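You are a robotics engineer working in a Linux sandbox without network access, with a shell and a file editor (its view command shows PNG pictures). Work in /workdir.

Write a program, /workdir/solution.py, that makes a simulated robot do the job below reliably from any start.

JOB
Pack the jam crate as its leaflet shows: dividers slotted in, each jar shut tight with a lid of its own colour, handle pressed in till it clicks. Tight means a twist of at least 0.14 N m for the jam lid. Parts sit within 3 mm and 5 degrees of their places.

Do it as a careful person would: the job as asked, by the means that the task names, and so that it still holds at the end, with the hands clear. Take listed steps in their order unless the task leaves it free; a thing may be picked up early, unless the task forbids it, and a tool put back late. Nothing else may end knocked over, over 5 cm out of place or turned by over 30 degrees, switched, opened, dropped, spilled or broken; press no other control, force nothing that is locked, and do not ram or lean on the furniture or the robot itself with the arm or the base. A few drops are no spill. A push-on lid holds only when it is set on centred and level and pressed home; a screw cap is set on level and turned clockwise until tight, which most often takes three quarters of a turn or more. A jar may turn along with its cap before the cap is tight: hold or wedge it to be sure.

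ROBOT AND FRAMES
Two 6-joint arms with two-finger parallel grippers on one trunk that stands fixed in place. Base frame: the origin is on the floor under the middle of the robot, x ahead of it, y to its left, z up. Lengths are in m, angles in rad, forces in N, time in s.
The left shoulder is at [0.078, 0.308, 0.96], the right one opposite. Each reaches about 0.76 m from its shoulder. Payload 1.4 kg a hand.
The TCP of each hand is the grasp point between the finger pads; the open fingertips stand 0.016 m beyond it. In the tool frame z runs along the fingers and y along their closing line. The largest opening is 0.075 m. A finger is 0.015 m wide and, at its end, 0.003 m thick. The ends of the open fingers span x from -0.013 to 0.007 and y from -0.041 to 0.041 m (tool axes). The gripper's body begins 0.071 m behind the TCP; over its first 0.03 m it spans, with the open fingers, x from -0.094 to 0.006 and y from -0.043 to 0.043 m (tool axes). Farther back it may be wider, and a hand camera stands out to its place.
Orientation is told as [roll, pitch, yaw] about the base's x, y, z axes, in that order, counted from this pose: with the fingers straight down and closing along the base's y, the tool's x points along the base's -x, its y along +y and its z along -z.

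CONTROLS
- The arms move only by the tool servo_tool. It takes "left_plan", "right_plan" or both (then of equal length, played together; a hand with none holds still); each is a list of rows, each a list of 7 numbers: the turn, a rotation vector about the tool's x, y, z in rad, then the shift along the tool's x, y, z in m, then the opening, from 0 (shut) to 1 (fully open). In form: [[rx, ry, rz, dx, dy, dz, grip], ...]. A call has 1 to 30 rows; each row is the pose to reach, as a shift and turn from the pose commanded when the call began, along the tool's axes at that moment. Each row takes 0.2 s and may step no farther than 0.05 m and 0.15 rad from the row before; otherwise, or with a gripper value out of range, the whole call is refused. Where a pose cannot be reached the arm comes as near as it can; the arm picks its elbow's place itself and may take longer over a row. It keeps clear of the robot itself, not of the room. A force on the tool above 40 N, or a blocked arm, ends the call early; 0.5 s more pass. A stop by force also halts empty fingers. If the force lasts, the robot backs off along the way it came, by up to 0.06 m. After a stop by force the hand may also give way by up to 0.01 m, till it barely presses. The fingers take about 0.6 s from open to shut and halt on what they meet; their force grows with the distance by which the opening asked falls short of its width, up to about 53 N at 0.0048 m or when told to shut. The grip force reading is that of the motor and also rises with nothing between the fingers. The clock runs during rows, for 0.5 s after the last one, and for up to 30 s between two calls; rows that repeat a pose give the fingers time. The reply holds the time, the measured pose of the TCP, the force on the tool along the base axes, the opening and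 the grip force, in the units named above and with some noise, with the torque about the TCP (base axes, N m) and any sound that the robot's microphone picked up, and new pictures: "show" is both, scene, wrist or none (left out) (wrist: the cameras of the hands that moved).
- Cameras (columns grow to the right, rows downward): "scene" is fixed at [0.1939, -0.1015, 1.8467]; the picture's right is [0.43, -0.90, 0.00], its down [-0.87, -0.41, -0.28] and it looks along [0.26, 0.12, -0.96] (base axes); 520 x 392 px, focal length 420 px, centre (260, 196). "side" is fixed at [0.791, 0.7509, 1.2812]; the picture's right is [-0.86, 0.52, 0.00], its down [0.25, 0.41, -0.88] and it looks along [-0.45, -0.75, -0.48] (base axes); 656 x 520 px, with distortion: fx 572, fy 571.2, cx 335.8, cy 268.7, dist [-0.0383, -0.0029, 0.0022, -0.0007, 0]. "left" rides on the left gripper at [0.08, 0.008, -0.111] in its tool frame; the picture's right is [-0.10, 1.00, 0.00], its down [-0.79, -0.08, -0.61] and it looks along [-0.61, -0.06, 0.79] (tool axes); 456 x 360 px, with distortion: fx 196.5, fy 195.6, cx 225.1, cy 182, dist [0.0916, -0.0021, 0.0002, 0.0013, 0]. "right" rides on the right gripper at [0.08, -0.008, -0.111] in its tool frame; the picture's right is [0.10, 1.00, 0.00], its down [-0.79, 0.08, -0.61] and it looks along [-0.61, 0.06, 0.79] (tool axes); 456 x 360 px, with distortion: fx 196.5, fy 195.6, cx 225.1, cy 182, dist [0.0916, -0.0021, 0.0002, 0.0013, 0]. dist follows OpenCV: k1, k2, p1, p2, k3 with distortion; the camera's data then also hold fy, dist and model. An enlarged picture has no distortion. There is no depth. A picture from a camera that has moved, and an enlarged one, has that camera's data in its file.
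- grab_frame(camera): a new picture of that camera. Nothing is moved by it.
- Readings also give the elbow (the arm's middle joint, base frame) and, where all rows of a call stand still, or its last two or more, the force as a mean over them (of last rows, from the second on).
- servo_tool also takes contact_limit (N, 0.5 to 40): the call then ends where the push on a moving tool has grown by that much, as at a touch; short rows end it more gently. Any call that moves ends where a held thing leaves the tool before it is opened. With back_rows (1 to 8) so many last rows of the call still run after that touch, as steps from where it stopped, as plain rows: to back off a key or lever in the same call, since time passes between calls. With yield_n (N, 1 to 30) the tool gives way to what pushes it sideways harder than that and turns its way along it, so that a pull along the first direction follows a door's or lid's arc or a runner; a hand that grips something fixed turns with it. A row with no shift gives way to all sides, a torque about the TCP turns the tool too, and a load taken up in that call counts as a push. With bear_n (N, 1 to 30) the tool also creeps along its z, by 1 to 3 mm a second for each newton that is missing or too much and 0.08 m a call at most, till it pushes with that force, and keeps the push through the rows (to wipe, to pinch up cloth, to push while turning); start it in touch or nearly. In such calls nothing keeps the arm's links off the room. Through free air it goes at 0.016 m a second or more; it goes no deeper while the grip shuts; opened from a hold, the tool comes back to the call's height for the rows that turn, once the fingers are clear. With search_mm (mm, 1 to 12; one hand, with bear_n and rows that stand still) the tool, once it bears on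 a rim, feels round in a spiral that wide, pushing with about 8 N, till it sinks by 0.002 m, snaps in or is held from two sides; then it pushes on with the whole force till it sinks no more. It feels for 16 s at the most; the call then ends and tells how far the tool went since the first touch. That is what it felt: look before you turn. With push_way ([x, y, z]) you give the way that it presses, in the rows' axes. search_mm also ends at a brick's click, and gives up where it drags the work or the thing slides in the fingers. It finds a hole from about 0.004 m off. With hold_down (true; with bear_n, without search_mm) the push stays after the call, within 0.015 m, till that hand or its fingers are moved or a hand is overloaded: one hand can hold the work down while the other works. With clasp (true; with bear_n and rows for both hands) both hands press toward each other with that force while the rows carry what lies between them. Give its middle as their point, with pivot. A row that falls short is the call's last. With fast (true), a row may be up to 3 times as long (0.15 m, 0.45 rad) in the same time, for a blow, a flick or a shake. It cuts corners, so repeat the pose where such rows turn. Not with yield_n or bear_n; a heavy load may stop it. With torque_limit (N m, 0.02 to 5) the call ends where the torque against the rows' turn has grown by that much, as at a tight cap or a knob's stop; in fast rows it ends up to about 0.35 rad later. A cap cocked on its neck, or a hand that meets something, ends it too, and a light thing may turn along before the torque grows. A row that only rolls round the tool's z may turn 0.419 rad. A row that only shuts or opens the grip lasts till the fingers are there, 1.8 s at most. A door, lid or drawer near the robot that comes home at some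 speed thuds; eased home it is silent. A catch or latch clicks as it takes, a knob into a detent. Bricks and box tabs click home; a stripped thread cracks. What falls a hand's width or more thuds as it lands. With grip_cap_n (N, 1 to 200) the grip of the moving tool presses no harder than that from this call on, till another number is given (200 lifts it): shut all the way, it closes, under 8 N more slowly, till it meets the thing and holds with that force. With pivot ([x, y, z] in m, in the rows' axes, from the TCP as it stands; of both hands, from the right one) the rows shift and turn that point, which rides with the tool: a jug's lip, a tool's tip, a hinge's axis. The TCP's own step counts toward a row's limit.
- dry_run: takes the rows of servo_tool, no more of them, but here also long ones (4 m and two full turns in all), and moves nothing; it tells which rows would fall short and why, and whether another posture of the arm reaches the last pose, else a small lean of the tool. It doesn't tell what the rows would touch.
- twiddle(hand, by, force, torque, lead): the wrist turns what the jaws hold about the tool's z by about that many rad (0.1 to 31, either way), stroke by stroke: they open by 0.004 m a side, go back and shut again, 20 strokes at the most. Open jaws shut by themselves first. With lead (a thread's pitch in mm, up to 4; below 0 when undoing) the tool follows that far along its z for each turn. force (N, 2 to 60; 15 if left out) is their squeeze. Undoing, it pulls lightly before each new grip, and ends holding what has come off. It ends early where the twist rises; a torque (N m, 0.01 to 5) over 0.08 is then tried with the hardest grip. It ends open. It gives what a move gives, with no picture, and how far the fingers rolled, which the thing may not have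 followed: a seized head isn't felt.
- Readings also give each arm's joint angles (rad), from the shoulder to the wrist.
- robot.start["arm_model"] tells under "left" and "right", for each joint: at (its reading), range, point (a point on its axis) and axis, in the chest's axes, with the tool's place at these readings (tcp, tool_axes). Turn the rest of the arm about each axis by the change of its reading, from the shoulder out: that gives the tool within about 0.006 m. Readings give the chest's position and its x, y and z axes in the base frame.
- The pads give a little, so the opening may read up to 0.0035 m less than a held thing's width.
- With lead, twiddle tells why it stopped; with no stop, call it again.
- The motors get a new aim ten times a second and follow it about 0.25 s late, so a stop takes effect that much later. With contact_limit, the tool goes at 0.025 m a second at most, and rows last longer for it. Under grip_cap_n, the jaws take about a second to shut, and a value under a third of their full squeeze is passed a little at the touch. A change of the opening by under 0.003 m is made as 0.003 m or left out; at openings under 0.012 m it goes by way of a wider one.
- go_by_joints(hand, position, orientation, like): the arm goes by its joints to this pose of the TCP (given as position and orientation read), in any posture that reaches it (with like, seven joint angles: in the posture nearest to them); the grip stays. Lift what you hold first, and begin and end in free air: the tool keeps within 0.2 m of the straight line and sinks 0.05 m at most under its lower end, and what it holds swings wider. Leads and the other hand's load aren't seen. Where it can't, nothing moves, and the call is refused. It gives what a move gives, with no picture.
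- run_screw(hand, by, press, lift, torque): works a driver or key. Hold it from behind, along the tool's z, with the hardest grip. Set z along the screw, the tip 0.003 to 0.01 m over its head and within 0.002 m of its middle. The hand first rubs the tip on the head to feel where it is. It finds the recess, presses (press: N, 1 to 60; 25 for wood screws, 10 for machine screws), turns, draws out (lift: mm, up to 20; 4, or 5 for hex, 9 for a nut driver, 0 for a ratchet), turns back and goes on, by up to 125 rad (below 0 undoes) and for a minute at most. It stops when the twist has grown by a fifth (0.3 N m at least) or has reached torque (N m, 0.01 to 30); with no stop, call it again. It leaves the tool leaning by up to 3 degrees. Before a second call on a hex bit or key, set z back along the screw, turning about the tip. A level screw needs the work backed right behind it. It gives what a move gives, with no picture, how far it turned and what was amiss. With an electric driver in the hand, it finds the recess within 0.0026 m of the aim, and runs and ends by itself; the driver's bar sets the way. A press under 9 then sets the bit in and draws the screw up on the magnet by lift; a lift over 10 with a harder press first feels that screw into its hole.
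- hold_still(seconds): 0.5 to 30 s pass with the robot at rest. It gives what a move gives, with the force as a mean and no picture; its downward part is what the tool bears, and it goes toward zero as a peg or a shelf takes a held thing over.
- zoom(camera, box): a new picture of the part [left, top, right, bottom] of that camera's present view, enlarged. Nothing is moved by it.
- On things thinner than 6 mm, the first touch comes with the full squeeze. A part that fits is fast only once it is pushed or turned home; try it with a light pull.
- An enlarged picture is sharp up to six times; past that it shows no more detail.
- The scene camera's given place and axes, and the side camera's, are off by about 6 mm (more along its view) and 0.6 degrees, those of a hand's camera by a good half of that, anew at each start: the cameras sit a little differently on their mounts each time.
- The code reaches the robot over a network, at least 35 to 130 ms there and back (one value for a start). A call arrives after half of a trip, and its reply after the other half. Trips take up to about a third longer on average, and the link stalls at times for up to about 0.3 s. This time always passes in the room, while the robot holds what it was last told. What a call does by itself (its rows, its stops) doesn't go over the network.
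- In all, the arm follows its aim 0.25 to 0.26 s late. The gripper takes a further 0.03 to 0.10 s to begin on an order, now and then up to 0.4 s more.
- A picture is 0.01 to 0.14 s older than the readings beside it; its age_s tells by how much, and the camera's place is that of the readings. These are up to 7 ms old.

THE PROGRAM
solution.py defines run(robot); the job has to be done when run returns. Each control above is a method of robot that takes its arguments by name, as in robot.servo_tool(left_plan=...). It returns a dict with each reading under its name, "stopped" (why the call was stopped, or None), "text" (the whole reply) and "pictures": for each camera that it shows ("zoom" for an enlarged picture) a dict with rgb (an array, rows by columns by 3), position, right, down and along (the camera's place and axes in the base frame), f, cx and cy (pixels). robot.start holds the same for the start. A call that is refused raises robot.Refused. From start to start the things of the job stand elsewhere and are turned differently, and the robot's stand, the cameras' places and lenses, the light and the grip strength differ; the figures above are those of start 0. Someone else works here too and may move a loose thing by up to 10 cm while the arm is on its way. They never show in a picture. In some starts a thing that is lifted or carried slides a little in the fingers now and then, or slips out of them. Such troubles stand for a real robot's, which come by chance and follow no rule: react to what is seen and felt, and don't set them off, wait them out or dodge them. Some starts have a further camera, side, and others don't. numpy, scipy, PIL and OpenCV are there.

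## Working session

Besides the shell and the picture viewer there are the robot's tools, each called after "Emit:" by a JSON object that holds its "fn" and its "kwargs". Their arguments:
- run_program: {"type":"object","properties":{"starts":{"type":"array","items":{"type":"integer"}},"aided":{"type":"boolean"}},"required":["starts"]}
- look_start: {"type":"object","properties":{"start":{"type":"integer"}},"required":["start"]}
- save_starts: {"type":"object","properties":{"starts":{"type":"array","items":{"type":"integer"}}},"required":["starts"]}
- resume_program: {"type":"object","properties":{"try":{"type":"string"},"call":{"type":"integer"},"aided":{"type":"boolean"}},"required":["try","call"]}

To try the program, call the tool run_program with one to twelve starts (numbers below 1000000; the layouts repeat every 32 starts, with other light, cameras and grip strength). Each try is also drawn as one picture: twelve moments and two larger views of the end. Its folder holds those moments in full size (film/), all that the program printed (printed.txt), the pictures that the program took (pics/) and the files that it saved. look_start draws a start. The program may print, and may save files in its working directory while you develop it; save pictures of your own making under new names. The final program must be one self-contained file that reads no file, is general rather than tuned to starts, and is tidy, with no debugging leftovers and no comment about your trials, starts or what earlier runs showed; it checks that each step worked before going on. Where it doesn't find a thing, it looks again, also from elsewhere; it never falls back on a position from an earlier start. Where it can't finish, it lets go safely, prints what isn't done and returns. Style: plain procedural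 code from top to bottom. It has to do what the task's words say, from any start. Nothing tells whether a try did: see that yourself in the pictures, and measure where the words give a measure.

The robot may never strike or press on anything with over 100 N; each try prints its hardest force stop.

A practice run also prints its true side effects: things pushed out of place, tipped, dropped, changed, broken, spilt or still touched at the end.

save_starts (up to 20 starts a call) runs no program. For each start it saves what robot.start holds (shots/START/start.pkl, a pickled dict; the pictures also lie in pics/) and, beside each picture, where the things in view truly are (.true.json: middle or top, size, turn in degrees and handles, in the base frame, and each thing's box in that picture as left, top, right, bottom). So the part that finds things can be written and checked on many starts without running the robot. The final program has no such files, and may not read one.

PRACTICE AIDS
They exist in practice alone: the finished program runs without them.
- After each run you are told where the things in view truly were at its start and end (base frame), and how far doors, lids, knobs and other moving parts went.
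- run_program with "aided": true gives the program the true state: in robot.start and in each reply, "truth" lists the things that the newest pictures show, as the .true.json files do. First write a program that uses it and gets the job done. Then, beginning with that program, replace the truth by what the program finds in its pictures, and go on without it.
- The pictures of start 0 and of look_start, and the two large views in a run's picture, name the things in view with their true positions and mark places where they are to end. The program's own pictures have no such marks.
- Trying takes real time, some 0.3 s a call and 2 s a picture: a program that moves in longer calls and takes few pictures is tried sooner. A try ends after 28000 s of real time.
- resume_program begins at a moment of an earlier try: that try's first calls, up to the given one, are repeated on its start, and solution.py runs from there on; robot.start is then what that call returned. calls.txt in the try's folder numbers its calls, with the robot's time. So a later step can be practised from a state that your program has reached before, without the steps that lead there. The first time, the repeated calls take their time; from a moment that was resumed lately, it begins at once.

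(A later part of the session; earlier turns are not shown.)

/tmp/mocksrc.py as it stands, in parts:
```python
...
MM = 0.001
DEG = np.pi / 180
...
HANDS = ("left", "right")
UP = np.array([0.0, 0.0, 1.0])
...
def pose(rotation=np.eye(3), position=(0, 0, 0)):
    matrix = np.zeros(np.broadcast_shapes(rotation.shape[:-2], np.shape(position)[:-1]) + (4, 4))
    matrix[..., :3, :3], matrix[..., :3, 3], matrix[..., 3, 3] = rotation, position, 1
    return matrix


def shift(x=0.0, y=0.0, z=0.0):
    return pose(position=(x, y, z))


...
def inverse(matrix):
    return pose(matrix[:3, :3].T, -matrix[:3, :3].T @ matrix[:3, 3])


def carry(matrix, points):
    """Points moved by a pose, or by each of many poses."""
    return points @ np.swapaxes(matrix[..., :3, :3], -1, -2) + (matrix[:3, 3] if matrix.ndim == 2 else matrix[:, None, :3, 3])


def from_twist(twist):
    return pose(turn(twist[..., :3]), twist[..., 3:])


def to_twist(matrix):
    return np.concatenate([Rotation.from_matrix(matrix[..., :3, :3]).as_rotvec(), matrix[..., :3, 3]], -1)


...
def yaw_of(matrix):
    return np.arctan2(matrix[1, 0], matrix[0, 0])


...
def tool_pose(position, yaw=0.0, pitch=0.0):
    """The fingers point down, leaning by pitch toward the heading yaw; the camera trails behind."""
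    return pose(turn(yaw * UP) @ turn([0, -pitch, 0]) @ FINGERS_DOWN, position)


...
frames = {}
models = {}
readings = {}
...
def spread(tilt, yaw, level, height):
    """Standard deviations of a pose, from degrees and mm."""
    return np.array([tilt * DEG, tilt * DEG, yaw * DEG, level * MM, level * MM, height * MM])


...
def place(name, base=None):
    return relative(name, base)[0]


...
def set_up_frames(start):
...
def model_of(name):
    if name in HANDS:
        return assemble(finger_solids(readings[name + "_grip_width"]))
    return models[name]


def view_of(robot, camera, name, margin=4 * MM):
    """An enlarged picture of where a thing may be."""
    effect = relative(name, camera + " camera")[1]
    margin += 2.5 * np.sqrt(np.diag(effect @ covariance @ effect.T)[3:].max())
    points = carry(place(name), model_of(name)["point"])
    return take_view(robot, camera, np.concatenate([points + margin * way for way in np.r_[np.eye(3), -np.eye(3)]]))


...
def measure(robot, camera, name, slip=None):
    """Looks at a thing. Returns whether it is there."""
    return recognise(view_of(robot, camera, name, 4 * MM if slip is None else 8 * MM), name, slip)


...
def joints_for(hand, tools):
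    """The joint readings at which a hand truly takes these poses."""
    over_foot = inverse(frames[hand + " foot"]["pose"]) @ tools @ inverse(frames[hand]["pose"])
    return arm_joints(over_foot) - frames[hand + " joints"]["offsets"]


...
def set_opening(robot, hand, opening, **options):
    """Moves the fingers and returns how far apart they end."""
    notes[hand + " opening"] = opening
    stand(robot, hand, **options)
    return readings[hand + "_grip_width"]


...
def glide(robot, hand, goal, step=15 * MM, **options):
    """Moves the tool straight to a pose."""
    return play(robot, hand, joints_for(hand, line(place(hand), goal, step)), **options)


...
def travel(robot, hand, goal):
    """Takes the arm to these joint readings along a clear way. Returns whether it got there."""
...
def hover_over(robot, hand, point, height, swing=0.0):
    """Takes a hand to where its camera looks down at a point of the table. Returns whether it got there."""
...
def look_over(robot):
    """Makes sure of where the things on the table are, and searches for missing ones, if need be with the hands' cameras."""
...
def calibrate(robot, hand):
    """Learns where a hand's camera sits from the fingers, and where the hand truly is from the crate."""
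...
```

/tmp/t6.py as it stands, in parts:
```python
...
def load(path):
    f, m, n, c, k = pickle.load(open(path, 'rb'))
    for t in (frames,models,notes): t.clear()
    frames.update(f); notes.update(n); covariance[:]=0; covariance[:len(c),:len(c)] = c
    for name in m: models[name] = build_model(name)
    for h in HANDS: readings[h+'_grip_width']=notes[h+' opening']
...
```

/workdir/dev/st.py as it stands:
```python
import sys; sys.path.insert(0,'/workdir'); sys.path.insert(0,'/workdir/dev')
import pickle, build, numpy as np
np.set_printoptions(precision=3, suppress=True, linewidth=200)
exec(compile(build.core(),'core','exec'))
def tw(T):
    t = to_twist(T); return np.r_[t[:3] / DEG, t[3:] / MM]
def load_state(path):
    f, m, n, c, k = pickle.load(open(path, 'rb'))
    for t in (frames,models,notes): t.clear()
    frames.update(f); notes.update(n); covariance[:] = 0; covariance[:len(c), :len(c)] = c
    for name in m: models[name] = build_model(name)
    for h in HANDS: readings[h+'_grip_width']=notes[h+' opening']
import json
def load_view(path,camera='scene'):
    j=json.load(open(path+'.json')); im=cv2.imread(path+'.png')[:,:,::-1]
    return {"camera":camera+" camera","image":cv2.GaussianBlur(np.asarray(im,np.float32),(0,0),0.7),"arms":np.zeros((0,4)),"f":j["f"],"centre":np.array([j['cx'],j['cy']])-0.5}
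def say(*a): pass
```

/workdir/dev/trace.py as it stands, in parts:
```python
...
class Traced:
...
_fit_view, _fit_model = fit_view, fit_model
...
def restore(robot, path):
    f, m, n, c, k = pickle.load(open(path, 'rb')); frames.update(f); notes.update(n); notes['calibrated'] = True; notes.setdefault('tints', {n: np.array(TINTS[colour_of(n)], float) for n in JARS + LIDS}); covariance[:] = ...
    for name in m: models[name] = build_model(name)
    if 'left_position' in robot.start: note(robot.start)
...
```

```bash
cd /workdir; cat src/d_fit.py; ls runs | tail -30
```

```text
# ---------------------------------------------------------------- fitting a model's edges to a picture

def project(view, points):
    """Pixel places of points given in the camera's frame."""
    return points[..., :2] / np.maximum(points[..., 2:], 1e-4) * view["f"] + view["centre"]


def sample(image, places):
    places = places.astype(np.float32)
    return cv2.remap(image, places[..., 0], places[..., 1], cv2.INTER_LINEAR, borderMode=cv2.BORDER_REPLICATE)


def visible_edges(view, model, placed, others):
    """The edge points of a model that show, each with the change of colour expected across it.

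    placed is the model's pose in the camera's frame, others lists (model, pose) of the things around.
    """
    eye = inverse(placed)[:3, 3]
    ray = model["point"] - eye
    front, back = (ray * model["first"]).sum(1) < 0, (ray * model["second"]).sum(1) < 0
    outline = (front != back) & ~model["hollow"]
    weight = np.where(outline, model["weight"], model["crease"]) * (front | back)
    points = carry(placed, model["point"])
    places = project(view, points)
    inside = ((places > 4) & (places < np.array(view["image"].shape[1::-1]) - 5)).all(1)
    centres, radii = view["arms"][:, None, :3], view["arms"][:, 3:]
    behind_arms = (np.linalg.norm(np.cross(centres, unit(points)), axis=2) < radii + 4 * MM).any(0)
    index = np.flatnonzero((weight > 0) & inside & ~behind_arms & (points[:, 2] > 0.02))
    outward = unit(model["first"] + model["second"])[index]
    behind = np.tile(np.log(np.add(MAT, 15.0)), (len(index), 1))
    nearest = np.full(len(index), np.inf)
    seen = np.ones(len(index), bool)
    probe = carry(placed, model["point"][index] + 0.3 * MM * outward)
    for thing, where in [(model, placed)] + others:
        to_thing = inverse(where)
        for part in thing["solids"]:
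            box = project(view, carry(where, part["corners"]))
            near = np.flatnonzero(((places[index] > box.min(0) - 6) & (places[index] < box.max(0) + 6)).all(1))
            if not part["opaque"] or not len(near):
                continue
            for offset in [0.0] if thing is model else [0.0, 1.5 * MM, -1.5 * MM]:
                rays = (probe[near] + offset * outward[near] @ placed[:3, :3].T) @ where[:3, :3]
                enter, leave = ray_span(part, to_thing[:3, 3], rays)
                hit = (enter < leave) & (leave > 0)
                seen[near] &= ~(hit & (enter < (0.993 if thing is model else 0.97)))
                closer = near[hit & (enter < nearest[near]) & (offset == 0)]
                nearest[closer], behind[closer] = enter[np.searchsorted(near, closer)], part["colour"][0]
    contrast = (behind - model["colour"][index]) * outline[index, None]
    contrast = contrast - 0.7 * contrast.mean(1, keepdims=True)
    signed = np.linalg.norm(contrast, axis=1) > 0.2
    weight = np.where(signed, weight[index], np.minimum(weight[index], 0.5))
    return index[seen], (unit(contrast) * signed[:, None])[seen], weight[seen]


def edge_candidates(view, places, normals, cues, reach):
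    """Offsets (px) and strengths of the likeliest picture edges along each normal."""
    steps = np.arange(-reach - 2, reach + 3)
    line = places[:, None] + steps[:, None] * normals[:, None]
    sideways = 1.5 * normals[:, None, ::-1] * [-1, 1]
    strips = [sample(view["image"], line + k * sideways) for k in (-1, 0, 1)]
    profile = sum(strips) / 3
    slope = np.linalg.norm(profile[:, 2:] - profile[:, :-2], axis=2)
    before, here, after = slope[:, :-2], slope[:, 1:-1], slope[:, 2:]
    askew = np.linalg.norm(strips[2] - strips[0], axis=2)[:, 2:-2]
    jump = np.log((profile[:, 4:] + 15) / (profile[:, :-4] + 15))
    strength = np.where(cues.any(1)[:, None], (jump * cues[:, None]).sum(2) / 0.16, np.linalg.norm(jump, axis=2) / 0.25)
    strength = np.tanh(strength - 0.2) * ((here >= before) & (here > after) & (here > askew) & (here > 4))
    offsets = steps[2:-2] + 0.5 * (before - after) / np.minimum(before - 2 * here + after, -1e-6)
    best = np.argsort(-strength, axis=1)[:, :3 + reach // 8]
    return np.take_along_axis(offsets, best, 1), np.take_along_axis(strength, best, 1).clip(0)


def edge_equations(view, model, placed, index):
    """Pixel places and outward normals of edge points, and how a twist of the model moves them."""
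    points = model["point"][index]
    seen = carry(placed, points)
    places = project(view, seen)
    tangent = unit(project(view, carry(placed, points + 1e-4 * model["tangent"][index])) - places)
    normals = tangent[:, ::-1] * [-1, 1]
    pull = np.c_[normals, -(normals * seen[:, :2]).sum(1) / seen[:, 2]] * view["f"] / seen[:, 2:] @ placed[:3, :3]
    sign = np.where((pull * (model["first"] + model["second"])[index]).sum(1) < 0, -1.0, 1.0)[:, None]
    return places, normals * sign, np.c_[np.cross(points, pull), pull] * sign


def best_match(rows, offsets, strengths, trust, starts, widths, origin):
    """Robust least squares from many starts at once; origin is where the prior is centred."""
    states = starts
    for width in widths:
        error = offsets - (states @ rows.T)[..., None]
        match = strengths * np.exp(-0.5 * (error / width) ** 2)
        chosen = match.argmax(2)[..., None]
        weights = np.take_along_axis(match, chosen, 2)[..., 0] * trust
        error = np.take_along_axis(error, chosen, 2)[..., 0]
        scores = weights.sum(1) - 0.5 * ((states - origin) ** 2).sum(1)
        weighted = rows.T * (weights / max(1.0, width / 2) ** 2)[:, None]
        information = weighted @ rows
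        states = states + np.linalg.solve(information + np.eye(6), weighted @ error[..., None] - (states - origin)[..., None])[..., 0]
    best = scores.argmax()
    return states[best], information[best], weights[best]


def fit_model(view, model, placed, covariance, others):
    """Fits a model whose pose in the camera's frame is known up to a twist of that covariance.

    Returns the twist found, its information matrix and the share of the edges that agree with it.
    """
    values, vectors = np.linalg.eigh(covariance)
    basis = vectors * np.sqrt(values.clip(1e-12))
    random = np.random.default_rng(0)
    state = np.zeros(6)
    for spread in (1.0, 0.4, 0.1, 0.0):
        now = placed @ from_twist(basis @ state)
        index, cues, weight = visible_edges(view, model, now, others)
        if len(index) < 8:
            return np.zeros(6), np.zeros((6, 6)), 0.0
        places, normals, rows = edge_equations(view, model, now, index)
        rows = rows @ basis
        doubt = spread * np.percentile(np.linalg.norm(rows, axis=1), 80)
        offsets, strengths = edge_candidates(view, places, normals, cues, int(min(4 + 3 * doubt, 70)))
        fine = max(1.0, 0.25 * MM * view["f"] / np.median(carry(now, model["point"][index])[:, 2]))
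        starts = random.normal(size=(int(min(1 + 25 * doubt, 160)), 6)) * spread
        starts[0] = 0
        widths = np.geomspace(max(fine, doubt / 2.5), fine * (1 + spread), 9)
        trust = weight / fine ** 2 * min(0.5, 50 / weight.sum())
        step, information, agreed = best_match(rows, offsets, strengths, trust, starts, widths, -state)
        state = state + step
    to_state = np.linalg.inv(basis)
    return basis @ state, to_state.T @ information @ to_state, agreed.sum() / trust.sum()


023_start5
023_start6
023_start7
023_start8
024_start35
024_start40
024_start45
025_start12
026_start13
026_start14
026_start64
026_start65
026_start66
026_start68
026_start71
026_start72
026_start73
026_start74
026_start75
026_start79
030_start10
030_start13
030_start15
030_start65
030_start66
030_start68
030_start71
030_start75
030_start79
030_start8
```

```bash
cd /workdir; awk '/PLAN long/{p=1} /PLAN handle/{p=0} p' runs/030_start79/trace.txt | grep -v "call \|feel" | cut -c1-190 | head -70
```

```text
[173 165s] PLAN long divider -> crate right cost 3.1 pitch 7 [0. 0.]
[175 167s] bare {'jar purple 2': 0.03}
[176 167s] fit scene crate q 0.72 n 589 moved [ 0.  -0.  -0.1  0.1  0.7 -1.9] other 0.72 
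[177 167s] fit right rack q 0.72 n 400 moved [-0.3 -0.1  0.1  1.3 -2.   1.3] other 0.72 
[178 167s] fit right long divider q 0.93 n 102 moved [-0.2  0.1 -0.1  0.  -0.   0.6] other 0.93 
[180 170s] fit right long divider q 0.97 n 73 moved [ 0.2  0.1  0.1 -0.1  1.2 -0.1]  
[186 174s] fit right long divider q 0.91 n 75 moved [0.3 0.1 0.1 0.6 0.9 0.6]  
[186 174s] before close [ 0.1 -0.1  0.   0.  -0.8  1. ]
[187 176s] width 0.003
[190 178s] fit right long divider q 0.63 n 62 moved [-0.1  0.2 -0.1 -0.6 -0.   0.1] other 0.63 
[190 178s] deliver long divider crate 0.0
[192 182s] fit right long divider q 0.74 n 62 moved [-0.1 -0.  -0.1 -0.2 -0.2 -0.1] other 0.77 
[193 182s] fit right crate q 0.77 n 380 moved [-0.3 -0.2  0.2 -1.3 -0.6 -0.1] other 0.77 
[195 184s] fit right crate q 0.77 n 362 moved [-0.2  0.1 -0.  -0.1  0.2 -0.4]  
[196 184s] fit right long divider q 0.77 n 62 moved [-0.1 -0.  -0.1 -0.1 -0.1 -0.2] other 0.78 
[200 188s] settled [-0.  -0.1  0.2  0.3 -0.4 38.7] TRUE [-2.  -0.1 40. ] 0.0 0 0
[201 188s] lower [ 0.1  0.1 -0.3  0.8  0.7 37.1] lag 1.4 [-8.4, -4.3, 0.1] TRUE [-2.  -1.1 39. ] 0.0 0 0
[202 189s] lower [ 0.2 -0.2  0.1  0.3  0.3 35.7] lag 3.0 [1.0, 0.1, 1.5] TRUE [-3.  -1.1 37. ] 0.0 0 0
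[203 190s] lower [ 0.2  0.1  0.2  0.6  0.9 34.3] lag 4.6 [-10.8, -5.1, 1.4] TRUE [-3.  -1.1 36. ] 0.0 1 0
[204 191s] lower [-0.1 -0.2 -0.1  0.5  0.4 34.3] lag 7.6 [3.6, 0.7, 3.2] TRUE [-3.  -1.1 36. ] 0.0 1 0
[205 192s] lower [-0.  -0.2 -0.1 -0.5 -0.5 34.3] lag 10.6 [4.7, 1.5, 4.0] TRUE [-3.  -1.1 36. ] 0.0 1 0
[235 215s] fit right long divider q 0.68 n 62 moved [-0.  -0.   0.  -0.1 -0.  -0.2] other 0.70 
[236 215s] fit right crate q 0.79 n 367 moved [-0.1 -0.1 -0.2 -0.6  0.   0.2] other 0.79 
[238 217s] fit right crate q 0.79 n 351 moved [-0.1  0.  -0.3  1.5  1.  -0.2]  
[239 217s] fit right long divider q 0.72 n 62 moved [-0.  -0.  -0.  -0.  -0.1 -0.2] other 0.74 
[244 221s] settled [ 0.  -0.   0.3 -0.1  0.  37.2] TRUE [ 0. -0. 39.] 0.0 1 0
[245 222s] lower [-0.1 -0.1 -0.3 -0.3 -0.9 37.6] lag 3.3 [4.6, 1.7, 0.0] TRUE [ 0. -0. 39.] 0.0 1 0
[246 223s] lower [-0.2 -0.2 -0.2  1.  -0.6 35.1] lag 3.8 [0.7, -0.4, 0.8] TRUE [ 0. -0. 37.] 0.0 1 0
[247 224s] lower [ 0.   0.1  0.1 -0.4  0.8 32.4] lag 4.2 [-3.9, -1.4, 0.0] TRUE [ 0. -1. 34.] 0.0 1 0
[248 224s] lower [-0.1 -0.1  0.  -0.   0.2 28.6] lag 3.3 [2.0, 0.4, 0.5] TRUE [ 0. -1. 30.] 0.0 1 0
[249 225s] lower [ 0.1  0.1 -0.   0.3  0.3 26. ] lag 0.5 [-8.4, -4.3, 0.3] TRUE [ 0. -1. 28.] 0.0 1 0
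[250 226s] lower [ 0.  -0.  -0.2 -0.6 -0.5 22.1] lag -0.5 [-9.2, -4.3, -0.1] TRUE [ 0. -1. 24.] 0.0 1 0
[251 227s] lower [-0.1 -0.   0.   1.  -0.1 20.6] lag 1.0 [-7.1, -5.2, 0.9] TRUE [ 0. -0. 23.] 0.0 1 0
[252 228s] lower [-0.2 -0.  -0.1 -0.  -0.3 18.2] lag 1.6 [2.8, 1.4, 0.2] TRUE [ 0. -1. 20.] 0.0 1 0
[253 228s] lower [ 0.2  0.1  0.3 -0.9 -0.3 14.4] lag 0.8 [-3.4, -0.8, 0.4] TRUE [ 0.  0. 16.] 0.0 1 0
[254 229s] lower [ 0.  -0.   0.2  0.1  0.6 10.5] lag -0.1 [0.4, 0.0, 1.0] TRUE [ 0.  0. 12.] 0.0 1 0
[255 230s] lower [-0.2 -0.  -0.2  0.4 -0.1  8.5] lag 0.9 [-0.7, 0.2, 0.4] TRUE [ 0.  0. 10.] 0.0 1 0
[258 232s] fit right crate q 0.74 n 326 moved [-0.1 -0.   0.1 -1.1 -1.6 -0.7] other 0.74 
[258 232s] down [ 0.4  0.1 -0.2  0.   0.4 -0.1] [-3.6, -1.8, 8.8]
[265 241s] fit right crate q 0.73 n 435 moved [-0.1 -0.1 -0.2  0.6 -0.3 -0.3] other 0.73 
[266 241s] fit right long divider q 0.76 n 89 moved [-0.  -0.1 -0.2  0.4 -0.1 -0.1] other 0.76 
[266 241s] LEFT AT long divider [-0.  -0.1 -0.1  0.1 -0.   0. ]
[266 241s] checkpoint
```

```bash
cd /workdir; for s in 65 66 68 71 75 79 13 15 8 10; do echo "== $s"; grep -E "PLAN (long|short)|settled" runs/030_start$s/trace.txt | cut -c1-150; done
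```

```text
== 65
[100 105s] PLAN short divider 1 -> crate right cost 1.9 pitch 10 [-28.5   0. ]
[125 127s] settled [-0.1 -0.1  0.1 -0.6 -0.3 37.8] TRUE [-28.  -1.  39.] 0.0 0 0
[148 147s] PLAN short divider 2 -> crate right cost 1.9 pitch 10 [28.5  0. ]
[173 167s] settled [-0.   0.   0.   0.2 -0.3 38.1] TRUE [29.  1. 41.] 0.0 0 0
[195 185s] PLAN long divider -> crate right cost 3.1 pitch 7 [0. 0.]
[216 203s] settled [-0.1 -0.2 -0.1  0.3  0.2 39.3] TRUE [ 1.  0. 41.] 0.0 0 0
[269 250s] settled [-0.1 -0.2 -0.3  0.7 -0.1 26.5]
== 66
[105 107s] PLAN short divider 1 -> crate right cost 2.1 pitch 15 [-28.5   0. ]
[132 136s] settled [ 0.2 -0.2  0.2 -0.3  0.4 39.2] TRUE [-29.1  -1.   41. ] 0.0 0 0
[156 157s] PLAN short divider 2 -> crate right cost 1.9 pitch 10 [28.5  0. ]
[181 177s] settled [-0.2  0.   0.1 -0.8  0.3 39.4] TRUE [29.1  0.5 41. ] 0.0 0 0
[205 198s] PLAN long divider -> crate right cost 3.1 pitch 11 [0. 0.]
[232 221s] settled [ 0.1  0.   0.  -0.6 -0.1 39.5] TRUE [-0.1 -1.  41. ] 1.0000000000000142 1 0
[281 264s] settled [ 0.1  0.   0.2 -0.2  0.2 23.6]
== 68
[113 83s] PLAN short divider 1 -> crate right cost 1.9 pitch 10 [-28.5   0. ]
[135 108s] settled [-0.1 -0.  -0.1  0.5 -0.4 39.7] TRUE [-29.    0.5  40. ] -0.9999999999999887 0 0
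[156 126s] PLAN short divider 2 -> crate right cost 1.9 pitch 10 [28.5  0. ]
[180 145s] settled [ 0.1  0.  -0.1  0.1 -0.3 39.5] TRUE [29.   0.5 41. ] -0.9999999999999887 0 0
[202 163s] PLAN long divider -> crate right cost 3.1 pitch 7 [0. 0.]
[223 181s] settled [ 0.3  0.2  0.1 -0.1  0.3 40. ] TRUE [-1.  0. 42.] 1.0000000000000142 0 0
[272 224s] settled [ 0.   0.1  0.2  0.6  0.3 24.9]
== 71
[106 98s] PLAN short divider 1 -> crate right cost 1.9 pitch 10 [-28.5   0. ]
[126 122s] settled [-0.4  0.2  0.1 -0.2 -0.  40.4] TRUE [-28.3  -0.1  42. ] 0.0 0 0
[148 141s] PLAN short divider 2 -> crate right cost 1.9 pitch 10 [28.5  0. ]
[182 170s] settled [-0.1  0.  -0.1 -0.2 -0.3 39.7] TRUE [29.6  1.9 40. ] 0.0 1 0
[205 190s] PLAN long divider -> crate right cost 3.1 pitch 7 [0. 0.]
[227 209s] settled [-0.3  0.2  0.  -0.  -0.4 41.3] TRUE [ 1.  -0.1 43. ] 0.0 0 0
[278 251s] settled [-0.   0.   0.1  0.1 -0.2 23.8]
== 75
[130 145s] PLAN short divider 1 -> crate right cost 1.9 pitch 10 [-28.5   0. ]
[155 173s] settled [ 0.1 -0.1 -0.2 -0.5 -0.3 37.7] TRUE [-29.   0.  39.] -0.9999999999999887 0 0
[177 191s] PLAN short divider 2 -> crate right cost 1.9 pitch 10 [28.5  0. ]
[201 211s] settled [-0.1 -0.   0.  -0.   0.2 39.6] TRUE [28.  0. 41.] 0.0 0 0
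[223 230s] PLAN long divider -> crate right cost 3.1 pitch 11 [0. 0.]
[246 249s] settled [-0.2 -0.2 -0.   0.1 -0.  38.8] TRUE [-2.  0. 41.] 0.0 0 0
[289 282s] settled [-0.1 -0.1  0.2  0.1 -0.6 39.9] TRUE [-2.  1. 42.] 1.0000000000000142 0 0
[347 331s] settled [ 0.2 -0.1 -0.   0.3  0.2 25.3]
== 79
[79 85s] PLAN short divider 1 -> crate right cost 1.9 pitch 10 [-28.5   0. ]
[103 106s] settled [-0.1  0.1  0.4 -0.1  0.5 40. ] TRUE [-28.   0.  41.] 0.0 0 0
[125 125s] PLAN short divider 2 -> crate right cost 1.9 pitch 10 [28.5  0. ]
[151 145s] settled [-0.1 -0.   0.  -0.6 -0.5 38.6] TRUE [29.  0. 40.] 0.0 0 0
[173 165s] PLAN long divider -> crate right cost 3.1 pitch 7 [0. 0.]
[200 188s] settled [-0.  -0.1  0.2  0.3 -0.4 38.7] TRUE [-2.  -0.1 40. ] 0.0 0 0
[244 221s] settled [ 0.  -0.   0.3 -0.1  0.  37.2] TRUE [ 0. -0. 39.] 0.0 1 0
[293 264s] settled [ 0.  -0.1 -0.1  0.3  0.7 25.1]
== 13
[186 196s] PLAN short divider 1 -> crate right cost 2.1 pitch 15 [-28.5   0. ]
[208 213s] settled [ 0.1 -0.   0.1 -0.3  0.3 37.2] TRUE [28.  -0.5 38. ] 0.0 0 0
[229 231s] PLAN short divider 2 -> crate right cost 2.1 pitch 15 [28.5  0. ]
[257 253s] settled [ 0.1 -0.   0.   0.8 -0.7 38.7] TRUE [-28.    0.5  40. ] 0.0 0 0
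[278 271s] PLAN long divider -> crate right cost 3.6 pitch 16 [0. 0.]
[307 294s] settled [ 0.3  0.1  0.  -0.   0.7 38.4] TRUE [ 2.   0.9 41. ] 0.0 0 0
[354 329s] settled [ 0.1  0.1 -0.  -1.1 -0.  39. ] TRUE [ 1.  -0.1 42. ] 0.0 1 0
[405 373s] settled [ 0.1  0.   0.1  0.   0.5 27.4]
== 15
[75 82s] PLAN short divider 1 -> crate right cost 1.9 pitch 10 [-28.5   0. ]
[101 104s] settled [-0.2  0.1  0.  -0.5 -0.5 37.3] TRUE [-28.    0.5  39. ] -0.9999999999999887 0 0
[128 126s] PLAN short divider 2 -> crate right cost 1.9 pitch 10 [28.5  0. ]
[154 146s] settled [-0.3  0.   0.  -0.6 -0.5 38.2] TRUE [28.  -0.5 40. ] 0.0 0 0
[187 173s] PLAN long divider -> crate right cost 3.1 pitch 7 [0. 0.]
[214 196s] settled [ 0.2  0.1  0.  -0.5  0.7 38.1] TRUE [-3.  -0.1 39. ] 0.0 0 0
[257 228s] settled [ 0.  -0.1  0.1  0.   0.1 39.3] TRUE [-0.  2. 40.] 0.0 1 0
[313 275s] settled [-0.3 -0.1  0.   0.6 -2.3 27.7]
[362 311s] settled [-0.1  0.3  0.  -0.4  0.  25.4]
[409 346s] settled [-0.1 -0.   0.2  1.  -0.1 26.9]
[453 381s] settled [ 0.  -0.   0.1 -0.4 -0.5 13.7]
[553 455s] settled [ 0.1  0.2  0.   0.1  0.4 24.2]
== 8
[104 116s] PLAN short divider 1 -> crate right cost 1.9 pitch 10 [-28.5   0. ]
[125 136s] settled [ 0.2 -0.1  0.1  0.5  0.4 40.4] TRUE [-30.    0.5  42. ] 0.0 0 0
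[162 168s] PLAN short divider 2 -> crate right cost 1.9 pitch 10 [28.5  0. ]
[185 188s] settled [-0.2 -0.2  0.1  0.1  0.2 38.7] TRUE [28.   0.5 40. ] 0.0 0 0
[207 208s] PLAN long divider -> crate right cost 3.1 pitch 7 [0. 0.]
[234 232s] settled [ 0.1 -0.1  0.   0.6  0.  37.6] TRUE [-1. -1. 39.] 0.0 0 0
[279 268s] settled [-0.1 -0.   0.  -0.3 -0.7 40.4] TRUE [ 2.  0. 42.] 0.0 0 0
[330 315s] settled [ 0.1 -0.   0.   0.5 -0.  24.3]
== 10
[56 58s] PLAN short divider 1 -> crate right cost 1.9 pitch 10 [-28.5   0. ]
[84 88s] settled [ 0.1  0.  -0.   0.5 -0.4 39.2] TRUE [-30.1  -0.1  40. ] 0.0 0 0
[109 109s] PLAN short divider 2 -> crate right cost 1.9 pitch 10 [28.5  0. ]
[130 127s] settled [-0.2 -0.  -0.2  0.1  0.2 39.7] TRUE [29.  1. 41.] 0.0 0 0
[172 165s] PLAN long divider -> crate right cost 3.1 pitch 7 [0. 0.]
[194 186s] settled [ 0.4 -0.  -0.   0.3 -0.  38.6] TRUE [-1.9 -1.1 40. ] 0.0 0 0
[239 227s] settled [ 0.3 -0.   0.2 -0.3  0.1 23.6]
```

```bash
cd /workdir; cat dev/e16.py; cat build.py; cat src/e_arm.py | head -60; ls runs/030_start79 | grep -v "fit0\|raw0"; sed -n 195,200p runs/030_start79/calls.txt | cut -c1-300
```

```text
_misfit = misfit
def misfit(hand, goal, points):
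    r = _misfit(hand, goal, points); print('misfit', NCALL[0], np.array(r) / MM, tw(inverse(goal) @ place(hand)), frames[hand + ' joints']['read'] / DEG); return r
def run(robot):
    robot = Traced(robot)
    set_up_frames(pickle.load(open('/workdir/shots/12/start.pkl', 'rb')))
    restore(robot, '/workdir/runs/023_start12/state0519.pkl')
    p = next_plan(); print(p['task']['name'], p['hand'])
    print(grip(robot, p['hand'], p['task']['name'], p['grasp']))
import glob,sys,re
def core(): return '\n\n\n'.join(open(f).read().strip('\n') for f in sorted(glob.glob('/workdir/src/*.py')))+'\n'
if __name__=='__main__':
    s=core()
    if sys.argv[1:]==['--final']: s=''.join(l for l in s.splitlines(True) if '#DEV' not in l)
    else:
        for f in sys.argv[1:]: s+='\n\n'+open('/workdir/dev/'+f).read()
    open('/workdir/solution.py','w').write(s); compile(s,'solution.py','exec'); print(len(s.splitlines()),'lines')


# ---------------------------------------------------------------- the arms' kinematics

ARM_FOOT = {"left": shift(0.06, 0.3, 0.96), "right": shift(0.06, -0.3, 0.96)}
JOINT_POINTS = np.array([[0, 0, 0], [0.02, 0, 0], [0.02, 0, 0.264], [0.265, 0, 0.324], [0.265, 0, 0.25], [0.265, 0, 0.25]])
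JOINT_AXES = np.eye(3)[[2, 1, 1, 1, 0, 2]]
WRIST_TO_TCP = np.array([0.044, 0, 0.1663])
PAD = np.array([-1, 0, 9]) * MM
HAND_BALLS = np.array([(x, y, -78, 11) for x in (-83, -64, -44, -24, -5) for y in (-26, 0, 26)]
                      + [(x, y, z, 4) for x in range(-90, 3, 7) for y in (-39, 39) for z in (-75, -82)]
                      + [(-44, 0, -105, 32), (-80, 0, -100, 16), (-44, 0, -140, 36), (-44, 0, -175, 45), (-44, 0, -215, 45),
                         (5, 0, -120, 12), (28, 0, -120, 12), (50, 0, -120, 12), (85, 0, -118, 22)]) * MM
FOREARM_END = np.array([-44, 0, -250]) * MM
JOINT_LOW = np.array([-2.5, -1.54, -1.33, -3.1, -1.53, -2.06])
JOINT_HIGH = np.array([2.5, 2.06, 1.48, -0.035, 1.53, 2.06])


def arm_pose(joints):
    """The tool's pose over the arm's foot, for one set of joint angles or many."""
    frame = np.eye(4)
    for angle, point, axis in zip(joints.T, JOINT_POINTS, JOINT_AXES):
        rotation = turn(np.multiply.outer(angle, axis))
        frame = frame @ pose(rotation, point - rotation @ point)
    return frame @ pose(FINGERS_DOWN, JOINT_POINTS[5] + FINGERS_DOWN @ WRIST_TO_TCP)


def arm_jacobian(joints):
    """The tool's pose, and the twist that each joint gives it."""
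    tools = arm_pose(joints + 1e-5 * np.eye(7, 6, -1))
    return tools[0], to_twist(inverse(tools[0]) @ tools[1:]).T / 1e-5


def arm_joints(tools):
    """Joint angles for one tool pose or many; out of reach, the elbow's angle passes its limit."""
    wrist = tools[..., :3, 3] - tools[..., :3, :3] @ WRIST_TO_TCP
    swing = np.arctan2(wrist[..., 1], wrist[..., 0])
    local = np.swapaxes(turn(swing[..., None] * UP), -1, -2) @ tools[..., :3, :3] @ FINGERS_DOWN
    lean = np.arctan2(local[..., 0, 2], local[..., 2, 2])
    roll = -np.arcsin(local[..., 1, 2].clip(-1, 1))
    spin = np.arctan2(local[..., 1, 0], local[..., 1, 1])
    upper, fore, drop = np.linalg.norm(np.diff(JOINT_POINTS[1:5], axis=0), axis=1)
    out = np.hypot(wrist[..., 0], wrist[..., 1]) + drop * np.sin(lean) - JOINT_POINTS[1, 0]
    high = wrist[..., 2] + drop * np.cos(lean)
    cosine = (out ** 2 + high ** 2 - upper ** 2 - fore ** 2) / (2 * upper * fore)
    bend = np.arccos(cosine.clip(-1, 1)) - np.maximum(cosine - 1, 0)
    shoulder = np.arctan2(out, high) - np.arctan2(fore * np.sin(bend), upper + fore * np.cos(bend))
    elbow = bend - np.arctan2(*(JOINT_POINTS[3] - JOINT_POINTS[2])[::2])
    return np.stack([swing, shoulder, elbow, lean - shoulder - elbow, roll, spin], -1)
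calls.txt
film
film.png
fits.pkl
pics
printed.txt
solution.py
state0054.pkl
state0079.pkl
state0125.pkl
state0173.pkl
state0266.pkl
state0320.pkl
trace.txt
195 184.0 s zoom
196 184.2 s zoom
197 185.1 s servo_tool
198 185.9 s servo_tool
199 186.7 s servo_tool
200 187.5 s servo_tool
```

```bash
cd /workdir; cat > dev/e18.py <<'EOF'
def run(robot):
    robot = Traced(robot)
    set_up_frames(pickle.load(open('/workdir/runs/030_start79/start.pkl', 'rb')) if os.path.exists('/workdir/runs/030_start79/start.pkl') else pickle.load(open('/workdir/shots/15/start.pkl', 'rb')))
    restore(robot, '/workdir/runs/030_start79/state0173.pkl')
    hand = 'right'; rng = np.random.default_rng(1); out = []
    set_opening(robot, hand, 0.0)
    goal = tool_pose(place('crate')[:3, 3] + 0.085 * UP, yaw_of(place('crate')) % np.pi - np.pi if False else 0.0, 10 * DEG)
    travel(robot, hand, joints_for(hand, goal))
    measure(robot, hand, 'crate'); measure(robot, hand, 'crate')
    for k in range(70):
        step = rng.normal(size=3) * (4, 4, 2) * MM
        aim = shift(*step) @ goal if k % 5 == 0 else shift(*step * 0.8) @ place(hand)
        before = frames[hand + ' joints']['read'].copy()
        cmd = joints_for(hand, aim)
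        glide(robot, hand, aim)
        view = view_of(robot, hand, 'crate')
        placed = place('crate', view['camera'])
        others = [(model_of(o), place(o, view['camera'])) for o in [*models, *HANDS] if o != 'crate']
        t, info, q = _fit_model(view, models['crate'], placed, np.diag(spread(0.5, 0.5, 2, 2) ** 2), others)
        out.append(dict(read=frames[hand + ' joints']['read'].copy(), cmd=cmd, before=before, placed=placed, t=t, info=info, q=q, F=readings[hand + '_wrist_force'], crate=place('crate'), cam=place(view['camera']), tool=place(hand), ja=readings[hand + '_joint angles']))
    pickle.dump(out, open('backlash.pkl', 'wb'))
EOF
python3 build.py trace.py e18.py
```

```text
1969 lines
```

Emit:
{"fn": "resume_program", "kwargs": {"try": "030_start79", "call": 173}}

```text
start 79: the program ran to its end; ended at 236 s after 144 calls; force stops 0; side effects: none; picture: runs/031_start79/film.png
truly, at the start (base frame, m): jam crate middle [0.531, -0.106, 0.76], turned -92.0 degrees; short divider middle [0.519, -0.263, 0.763], turned 8.0 degrees; short divider middle [0.525, -0.302, 0.763], turned 8.0 degrees; long divider middle [0.531, -0.342, 0.763], turned 8.0 degrees; strawberry jam jar middle [0.4, 0.019, 0.773], turned -128.0 degrees; strawberry jam jar middle [0.588, 0.141, 0.773], turned 48.0 degrees; apricot jam jar middle [0.401, 0.13, 0.773], turned -156.0 degrees; apricot jam jar middle [0.322, 0.115, 0.773], turned -165.0 degrees; damson jam jar middle [0.584, 0.061, 0.773], turned 93.0 degrees; damson jam jar middle [0.495, 0.142, 0.773], turned 135.0 degrees; jam lid middle [0.367, -0.253, 0.747], turned 157.0 degrees; jam lid middle [0.347, -0.431, 0.747], turned -2.0 degrees; jam lid middle [0.391, -0.17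, 0.747], turned -68.0 degrees; jam lid middle [0.374, -0.09, 0.747], turned 137.0 degrees; jam lid middle [0.348, -0.332, 0.747], turned 0.0 degrees; jam lid middle [0.474, 0.063, 0.747], turned 97.0 degrees
truly, at the end (base frame, m): jam crate middle [0.486, -0.127, 0.76], turned -92.0 degrees; short divider middle [0.488, -0.098, 0.762], turned -2.0 degrees; short divider middle [0.486, -0.155, 0.762], turned -2.0 degrees; long divider middle [0.531, -0.342, 0.763], turned 8.0 degrees; strawberry jam jar middle [0.4, 0.019, 0.773], turned -128.0 degrees; strawberry jam jar middle [0.588, 0.141, 0.773], turned 48.0 degrees; apricot jam jar middle [0.401, 0.13, 0.773], turned -156.0 degrees; apricot jam jar middle [0.322, 0.115, 0.773], turned -165.0 degrees; damson jam jar middle [0.584, 0.061, 0.773], turned 93.0 degrees; damson jam jar middle [0.495, 0.142, 0.773], turned 135.0 degrees; jam lid middle [0.367, -0.253, 0.747], turned 157.0 degrees; jam lid middle [0.347, -0.431, 0.747], turned -2.0 degrees; jam lid middle [0.391, -0.17, 0.747], turned -68.0 degrees; jam lid middle [0.374, -0.09, 0.747], turned 137.0 degrees; jam lid middle [0.348, -0.332, 0.747], turned 0.0 degrees; jam lid middle [0.474, 0.063, 0.747], turned 97.0 degrees
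```

```bash
cd /workdir/dev; cat > bl.py <<'EOF'
from st import *
import sys
np.set_printoptions(precision=2, suppress=True, linewidth=200)
D=pickle.load(open(sys.argv[1],'rb'))
rows=[]
for d in D:
    cam_true = d['crate'] @ inverse(d['placed'] @ from_twist(d['t']))
    tool_true = cam_true @ inverse(d['cam']) @ d['tool']
    # error of point 30 mm under the tool, in base axes
    p=np.array([0,0,0.03]); e=(carry(tool_true,p)-carry(d['tool'],p))/MM
    r=to_twist(pose(tool_true[:3,:3]@d['tool'][:3,:3].T))[:3]/DEG
    rows.append((e,r,(d['read']-d['before'])/DEG,(d['cmd']-d['read'])/DEG,d['q'],d['tool'][:3,3]/MM))
E=np.array([r[0] for r in rows]);R=np.array([r[1] for r in rows]);dq=np.array([r[2] for r in rows]);P=np.array([r[5] for r in rows])
for r in rows[:40]: print(r[0],r[1],r[2],'%.2f'%r[4])
print('sd',E.std(0),R.std(0))
# play model
Q=np.array([d['read'] for d in D])/DEG
def play(q,b):
    x=q[0]; out=[]
    for v in q:
        x=np.clip(x,v-b,v+b); out.append(x-v)
    return np.array(out)
for b in (0.02,0.05,0.1,0.15,0.2,0.3,0.5):
    X=np.c_[np.transpose([play(Q[:,j],b)/b for j in range(6)]),P-P.mean(0),np.ones(len(Q))]
    c,res,_,_=np.linalg.lstsq(X[3:],E[3:],rcond=None)
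    print(b,'res',np.sqrt(res/(len(X)-13)));print(c[:6].T)
EOF
python3 bl.py ../runs/031_start79/backlash.pkl
```

```text
[ 0.01 -0.31 -0.61] [0.09 0.07 0.02] [ 0.53  1.59 -1.38 -0.31 -0.71 -0.72] 0.77
[-0.05 -0.04 -0.26] [ 0.13  0.01 -0.01] [ 0.52  0.04  0.69 -0.13 -0.13 -0.33] 0.77
[-0.31 -0.03 -0.18] [0.08 0.02 0.  ] [ 0.1  -0.05  0.05 -0.07  0.06 -0.1 ] 0.77
[-0.29 -0.12 -0.18] [0.08 0.04 0.01] [ 0.02  0.02 -0.04  0.11  0.   -0.01] 0.77
[-0.35  0.   -0.54] [0.08 0.04 0.02] [ 0.09 -0.26  0.35 -0.07 -0.01 -0.09] 0.78
[-1.18  1.67  0.01] [ 0.07 -0.02  0.21] [-0.77  0.22 -1.99  1.2   0.    0.67] 0.77
[-1.2   1.63 -0.63] [0.08 0.05 0.2 ] [-0.1  -0.24  1.12 -0.19 -0.03  0.05] 0.77
[-0.29 -0.26 -0.32] [ 0.08  0.03 -0.01] [ 0.25  0.02  0.02 -0.02  0.01 -0.2 ] 0.77
[-0.63  0.31 -0.28] [0.07 0.06 0.05] [-0.1  -2.69  4.62 -2.03  0.01  0.04] 0.77
[-0.35  0.11 -0.37] [0.09 0.06 0.06] [ 0.04 -0.34  0.45 -0.06 -0.01 -0.02] 0.78
[-0.86  1.5  -0.08] [ 0.04 -0.09  0.18] [-1.15  3.07 -5.98  1.53  0.06  1.01] 0.78
[-1.07  1.07 -0.21] [ 0.06 -0.11  0.19] [-0.01  1.95 -3.97  1.85 -0.02  0.04] 0.77
[-1.12  1.32 -0.56] [ 0.04 -0.08  0.17] [-0.54 -0.15  0.82 -0.21  0.01  0.56] 0.77
[-1.08  1.1  -0.69] [ 0.05 -0.08  0.17] [-0.45 -0.04  0.73 -0.22 -0.    0.45] 0.77
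[-1.1   1.05 -0.82] [ 0.06 -0.09  0.19] [-0.26 -0.33  0.51 -0.26  0.    0.21] 0.77
[-0.39 -0.66 -0.62] [0.05 0.01 0.05] [ 1.73 -1.94  4.08 -2.   -0.01 -1.05] 0.78
[-0.28 -0.85 -0.29] [ 0.08 -0.03  0.01] [ 0.25  0.15 -0.81  0.3  -0.   -0.29] 0.78
[-0.19 -0.63 -0.83] [0.06 0.02 0.03] [ 0.42 -0.19  0.27 -0.16  0.01 -0.4 ] 0.78
[-0.99  1.27 -0.09] [-0.03 -0.07  0.19] [-0.34  0.3  -1.    0.68  0.13  0.16] 0.78
[-1.22  1.16 -0.42] [ 0.04 -0.02  0.2 ] [-0.36 -0.03  0.21 -0.13 -0.12  0.3 ] 0.79
[-0.45 -0.36 -0.38] [ 0.04 -0.03  0.07] [ 0.19  0.09  0.95 -0.28  0.03 -0.1 ] 0.78
[-0.38 -1.42 -0.47] [0.04 0.01 0.02] [ 0.15 -0.13  1.15 -0.54 -0.02 -0.13] 0.78
[-0.05 -0.96 -0.08] [ 0.05 -0.02  0.02] [ 0.24  0.02 -0.32 -0.03 -0.01 -0.21] 0.78
[-0.39 -0.53 -0.38] [ 0.05 -0.04  0.03] [ 0.39  0.3  -0.84  0.16  0.02 -0.39] 0.78
[-0.21 -0.71 -0.34] [ 0.05 -0.    0.03] [ 0.38 -0.09  0.37 -0.18 -0.01 -0.39] 0.79
[-1.21  1.36 -0.68] [ 0.03 -0.03  0.21] [-1.22  0.12 -0.68  0.43  0.01  0.7 ] 0.78
[-1.35  1.34 -0.62] [0.01 0.02 0.23] [-0.14 -0.04  0.1  -0.05 -0.    0.06] 0.78
[-0.98  0.77 -0.68] [ 0.03 -0.02  0.18] [-0.58 -0.03  0.38 -0.19 -0.02  0.56] 0.78
[-0.77  0.61 -0.36] [ 0.04 -0.07  0.16] [ 0.03  0.27 -0.91  0.28  0.01 -0.01] 0.78
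[-0.64 -0.42 -0.69] [ 0.05 -0.05  0.08] [ 0.13  0.16 -0.34  0.15 -0.03 -0.04] 0.78
[-0.28 -0.97 -0.26] [ 0.08 -0.05  0.01] [ 0.5   0.04 -0.43  0.46  0.   -0.45] 0.79
[-0.08 -1.15  0.1 ] [ 0.04 -0.07 -0.02] [ 0.54  0.54 -0.28  0.04  0.08 -0.46] 0.78
[-0.16 -0.68 -0.23] [ 0.06 -0.03  0.  ] [-0.03 -0.1   0.13 -0.2  -0.05  0.01] 0.78
[-0.7   0.42 -0.35] [ 0.05 -0.04  0.12] [-0.15  0.18 -0.13  0.11  0.01  0.03] 0.78
[-0.15 -0.98  0.12] [ 0.07 -0.09  0.  ] [ 0.2   0.2  -0.63  0.39 -0.02 -0.07] 0.78
[-1.41  1.16 -0.61] [0.01 0.01 0.25] [-0.5  -0.65  2.4  -0.83  0.03  0.5 ] 0.78
[-0.92  0.97 -0.23] [ 0.06 -0.07  0.21] [-0.39  0.14 -1.9   0.56 -0.01  0.2 ] 0.78
[-1.17  0.99 -0.27] [ 0.02 -0.09  0.2 ] [-0.15  0.33 -0.58  0.35  0.02  0.18] 0.78
[-0.77  0.58  0.09] [ 0.05 -0.13  0.15] [ 0.06  0.16 -0.07  0.06 -0.01 -0.02] 0.78
[-1.01  0.84 -0.39] [ 0.   -0.09  0.18] [-0.55 -0.04  0.05 -0.12  0.29  0.89] 0.76
sd [0.42 0.9  0.24] [0.03 0.05 0.09]
0.02 res [0.26 0.49 0.22]
[[-0.15 -0.07 -0.04 -0.01  0.02  0.15]
 [ 0.22  0.03  0.06  0.04 -0.14 -0.46]
 [-0.01 -0.12  0.03 -0.   -0.06 -0.01]]
0.05 res [0.21 0.37 0.21]
[[-0.21 -0.03  0.05  0.03 -0.07  0.21]
 [ 0.51  0.04 -0.14 -0.15 -0.   -0.43]
 [ 0.   -0.12  0.08  0.03 -0.09  0.01]]
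0.1 res [0.16 0.3  0.21]
[[-0.34 -0.05  0.07  0.06 -0.15  0.14]
 [ 0.76  0.17 -0.08 -0.16  0.07 -0.28]
 [-0.02 -0.08  0.08  0.01 -0.13 -0.  ]]
0.15 res [0.16 0.3  0.23]
[[-0.42 -0.08  0.03  0.03 -0.18  0.08]
 [ 0.87  0.23 -0.05 -0.16  0.06 -0.23]
 [-0.03 -0.05  0.08 -0.01 -0.11 -0.02]]
0.2 res [0.2  0.35 0.23]
[[-0.42 -0.11  0.01  0.02 -0.1   0.06]
 [ 0.91  0.28 -0.01 -0.14 -0.02 -0.17]
 [-0.02 -0.03  0.06 -0.05 -0.01 -0.01]]
0.3 res [0.24 0.47 0.23]
[[-0.32 -0.12  0.01 -0.02  0.18  0.15]
 [ 0.64  0.33  0.   -0.17  0.06 -0.35]
 [ 0.01  0.03  0.04 -0.14  0.07  0.03]]
0.5 res [0.28 0.59 0.22]
[[-0.16 -0.24  0.04  0.06  0.25  0.34]
 [ 0.36  0.63  0.   -0.39  0.3  -0.64]
 [ 0.01  0.07  0.08 -0.2   0.19  0.02]]
```

```bash
cd /workdir; cat > dev/e18.py <<'EOF'
def run(robot):
    robot = Traced(robot)
    set_up_frames(robot.start); look_over(robot)
    for hand in HANDS: calibrate(robot, hand)
    for hand in HANDS:
        rng = np.random.default_rng(1); out = []
        hover_over(robot, hand, place('crate')[:3, 3], 0.10)
        measure(robot, hand, 'crate'); measure(robot, hand, 'crate')
        q0 = frames[hand + ' joints']['read'].copy()
        for k in range(60):
            before = frames[hand + ' joints']['read'].copy()
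            step = rng.normal(size=6) * (0.45, 0.4, 0.4, 0.8, 1.0, 1.0) * DEG
            cmd = q0 + step if k % 4 == 0 else before + step
            play(robot, hand, [cmd])
            view = view_of(robot, hand, 'crate')
            placed = place('crate', view['camera'])
            others = [(model_of(o), place(o, view['camera'])) for o in [*models, *HANDS] if o != 'crate']
            t, info, q = _fit_model(view, models['crate'], placed, np.diag(spread(0.5, 0.5, 2, 2) ** 2), others)
            out.append(dict(read=frames[hand + ' joints']['read'].copy(), cmd=cmd, before=before, placed=placed, t=t, info=info, q=q, F=readings[hand + '_wrist_force'], crate=place('crate'), cam=place(view['camera']), tool=place(hand), ja=readings[hand + '_joint angles']))
        pickle.dump(out, open('backlash_%s.pkl' % hand, 'wb'))
EOF
python3 build.py trace.py e18.py
```

```text
1968 lines
```

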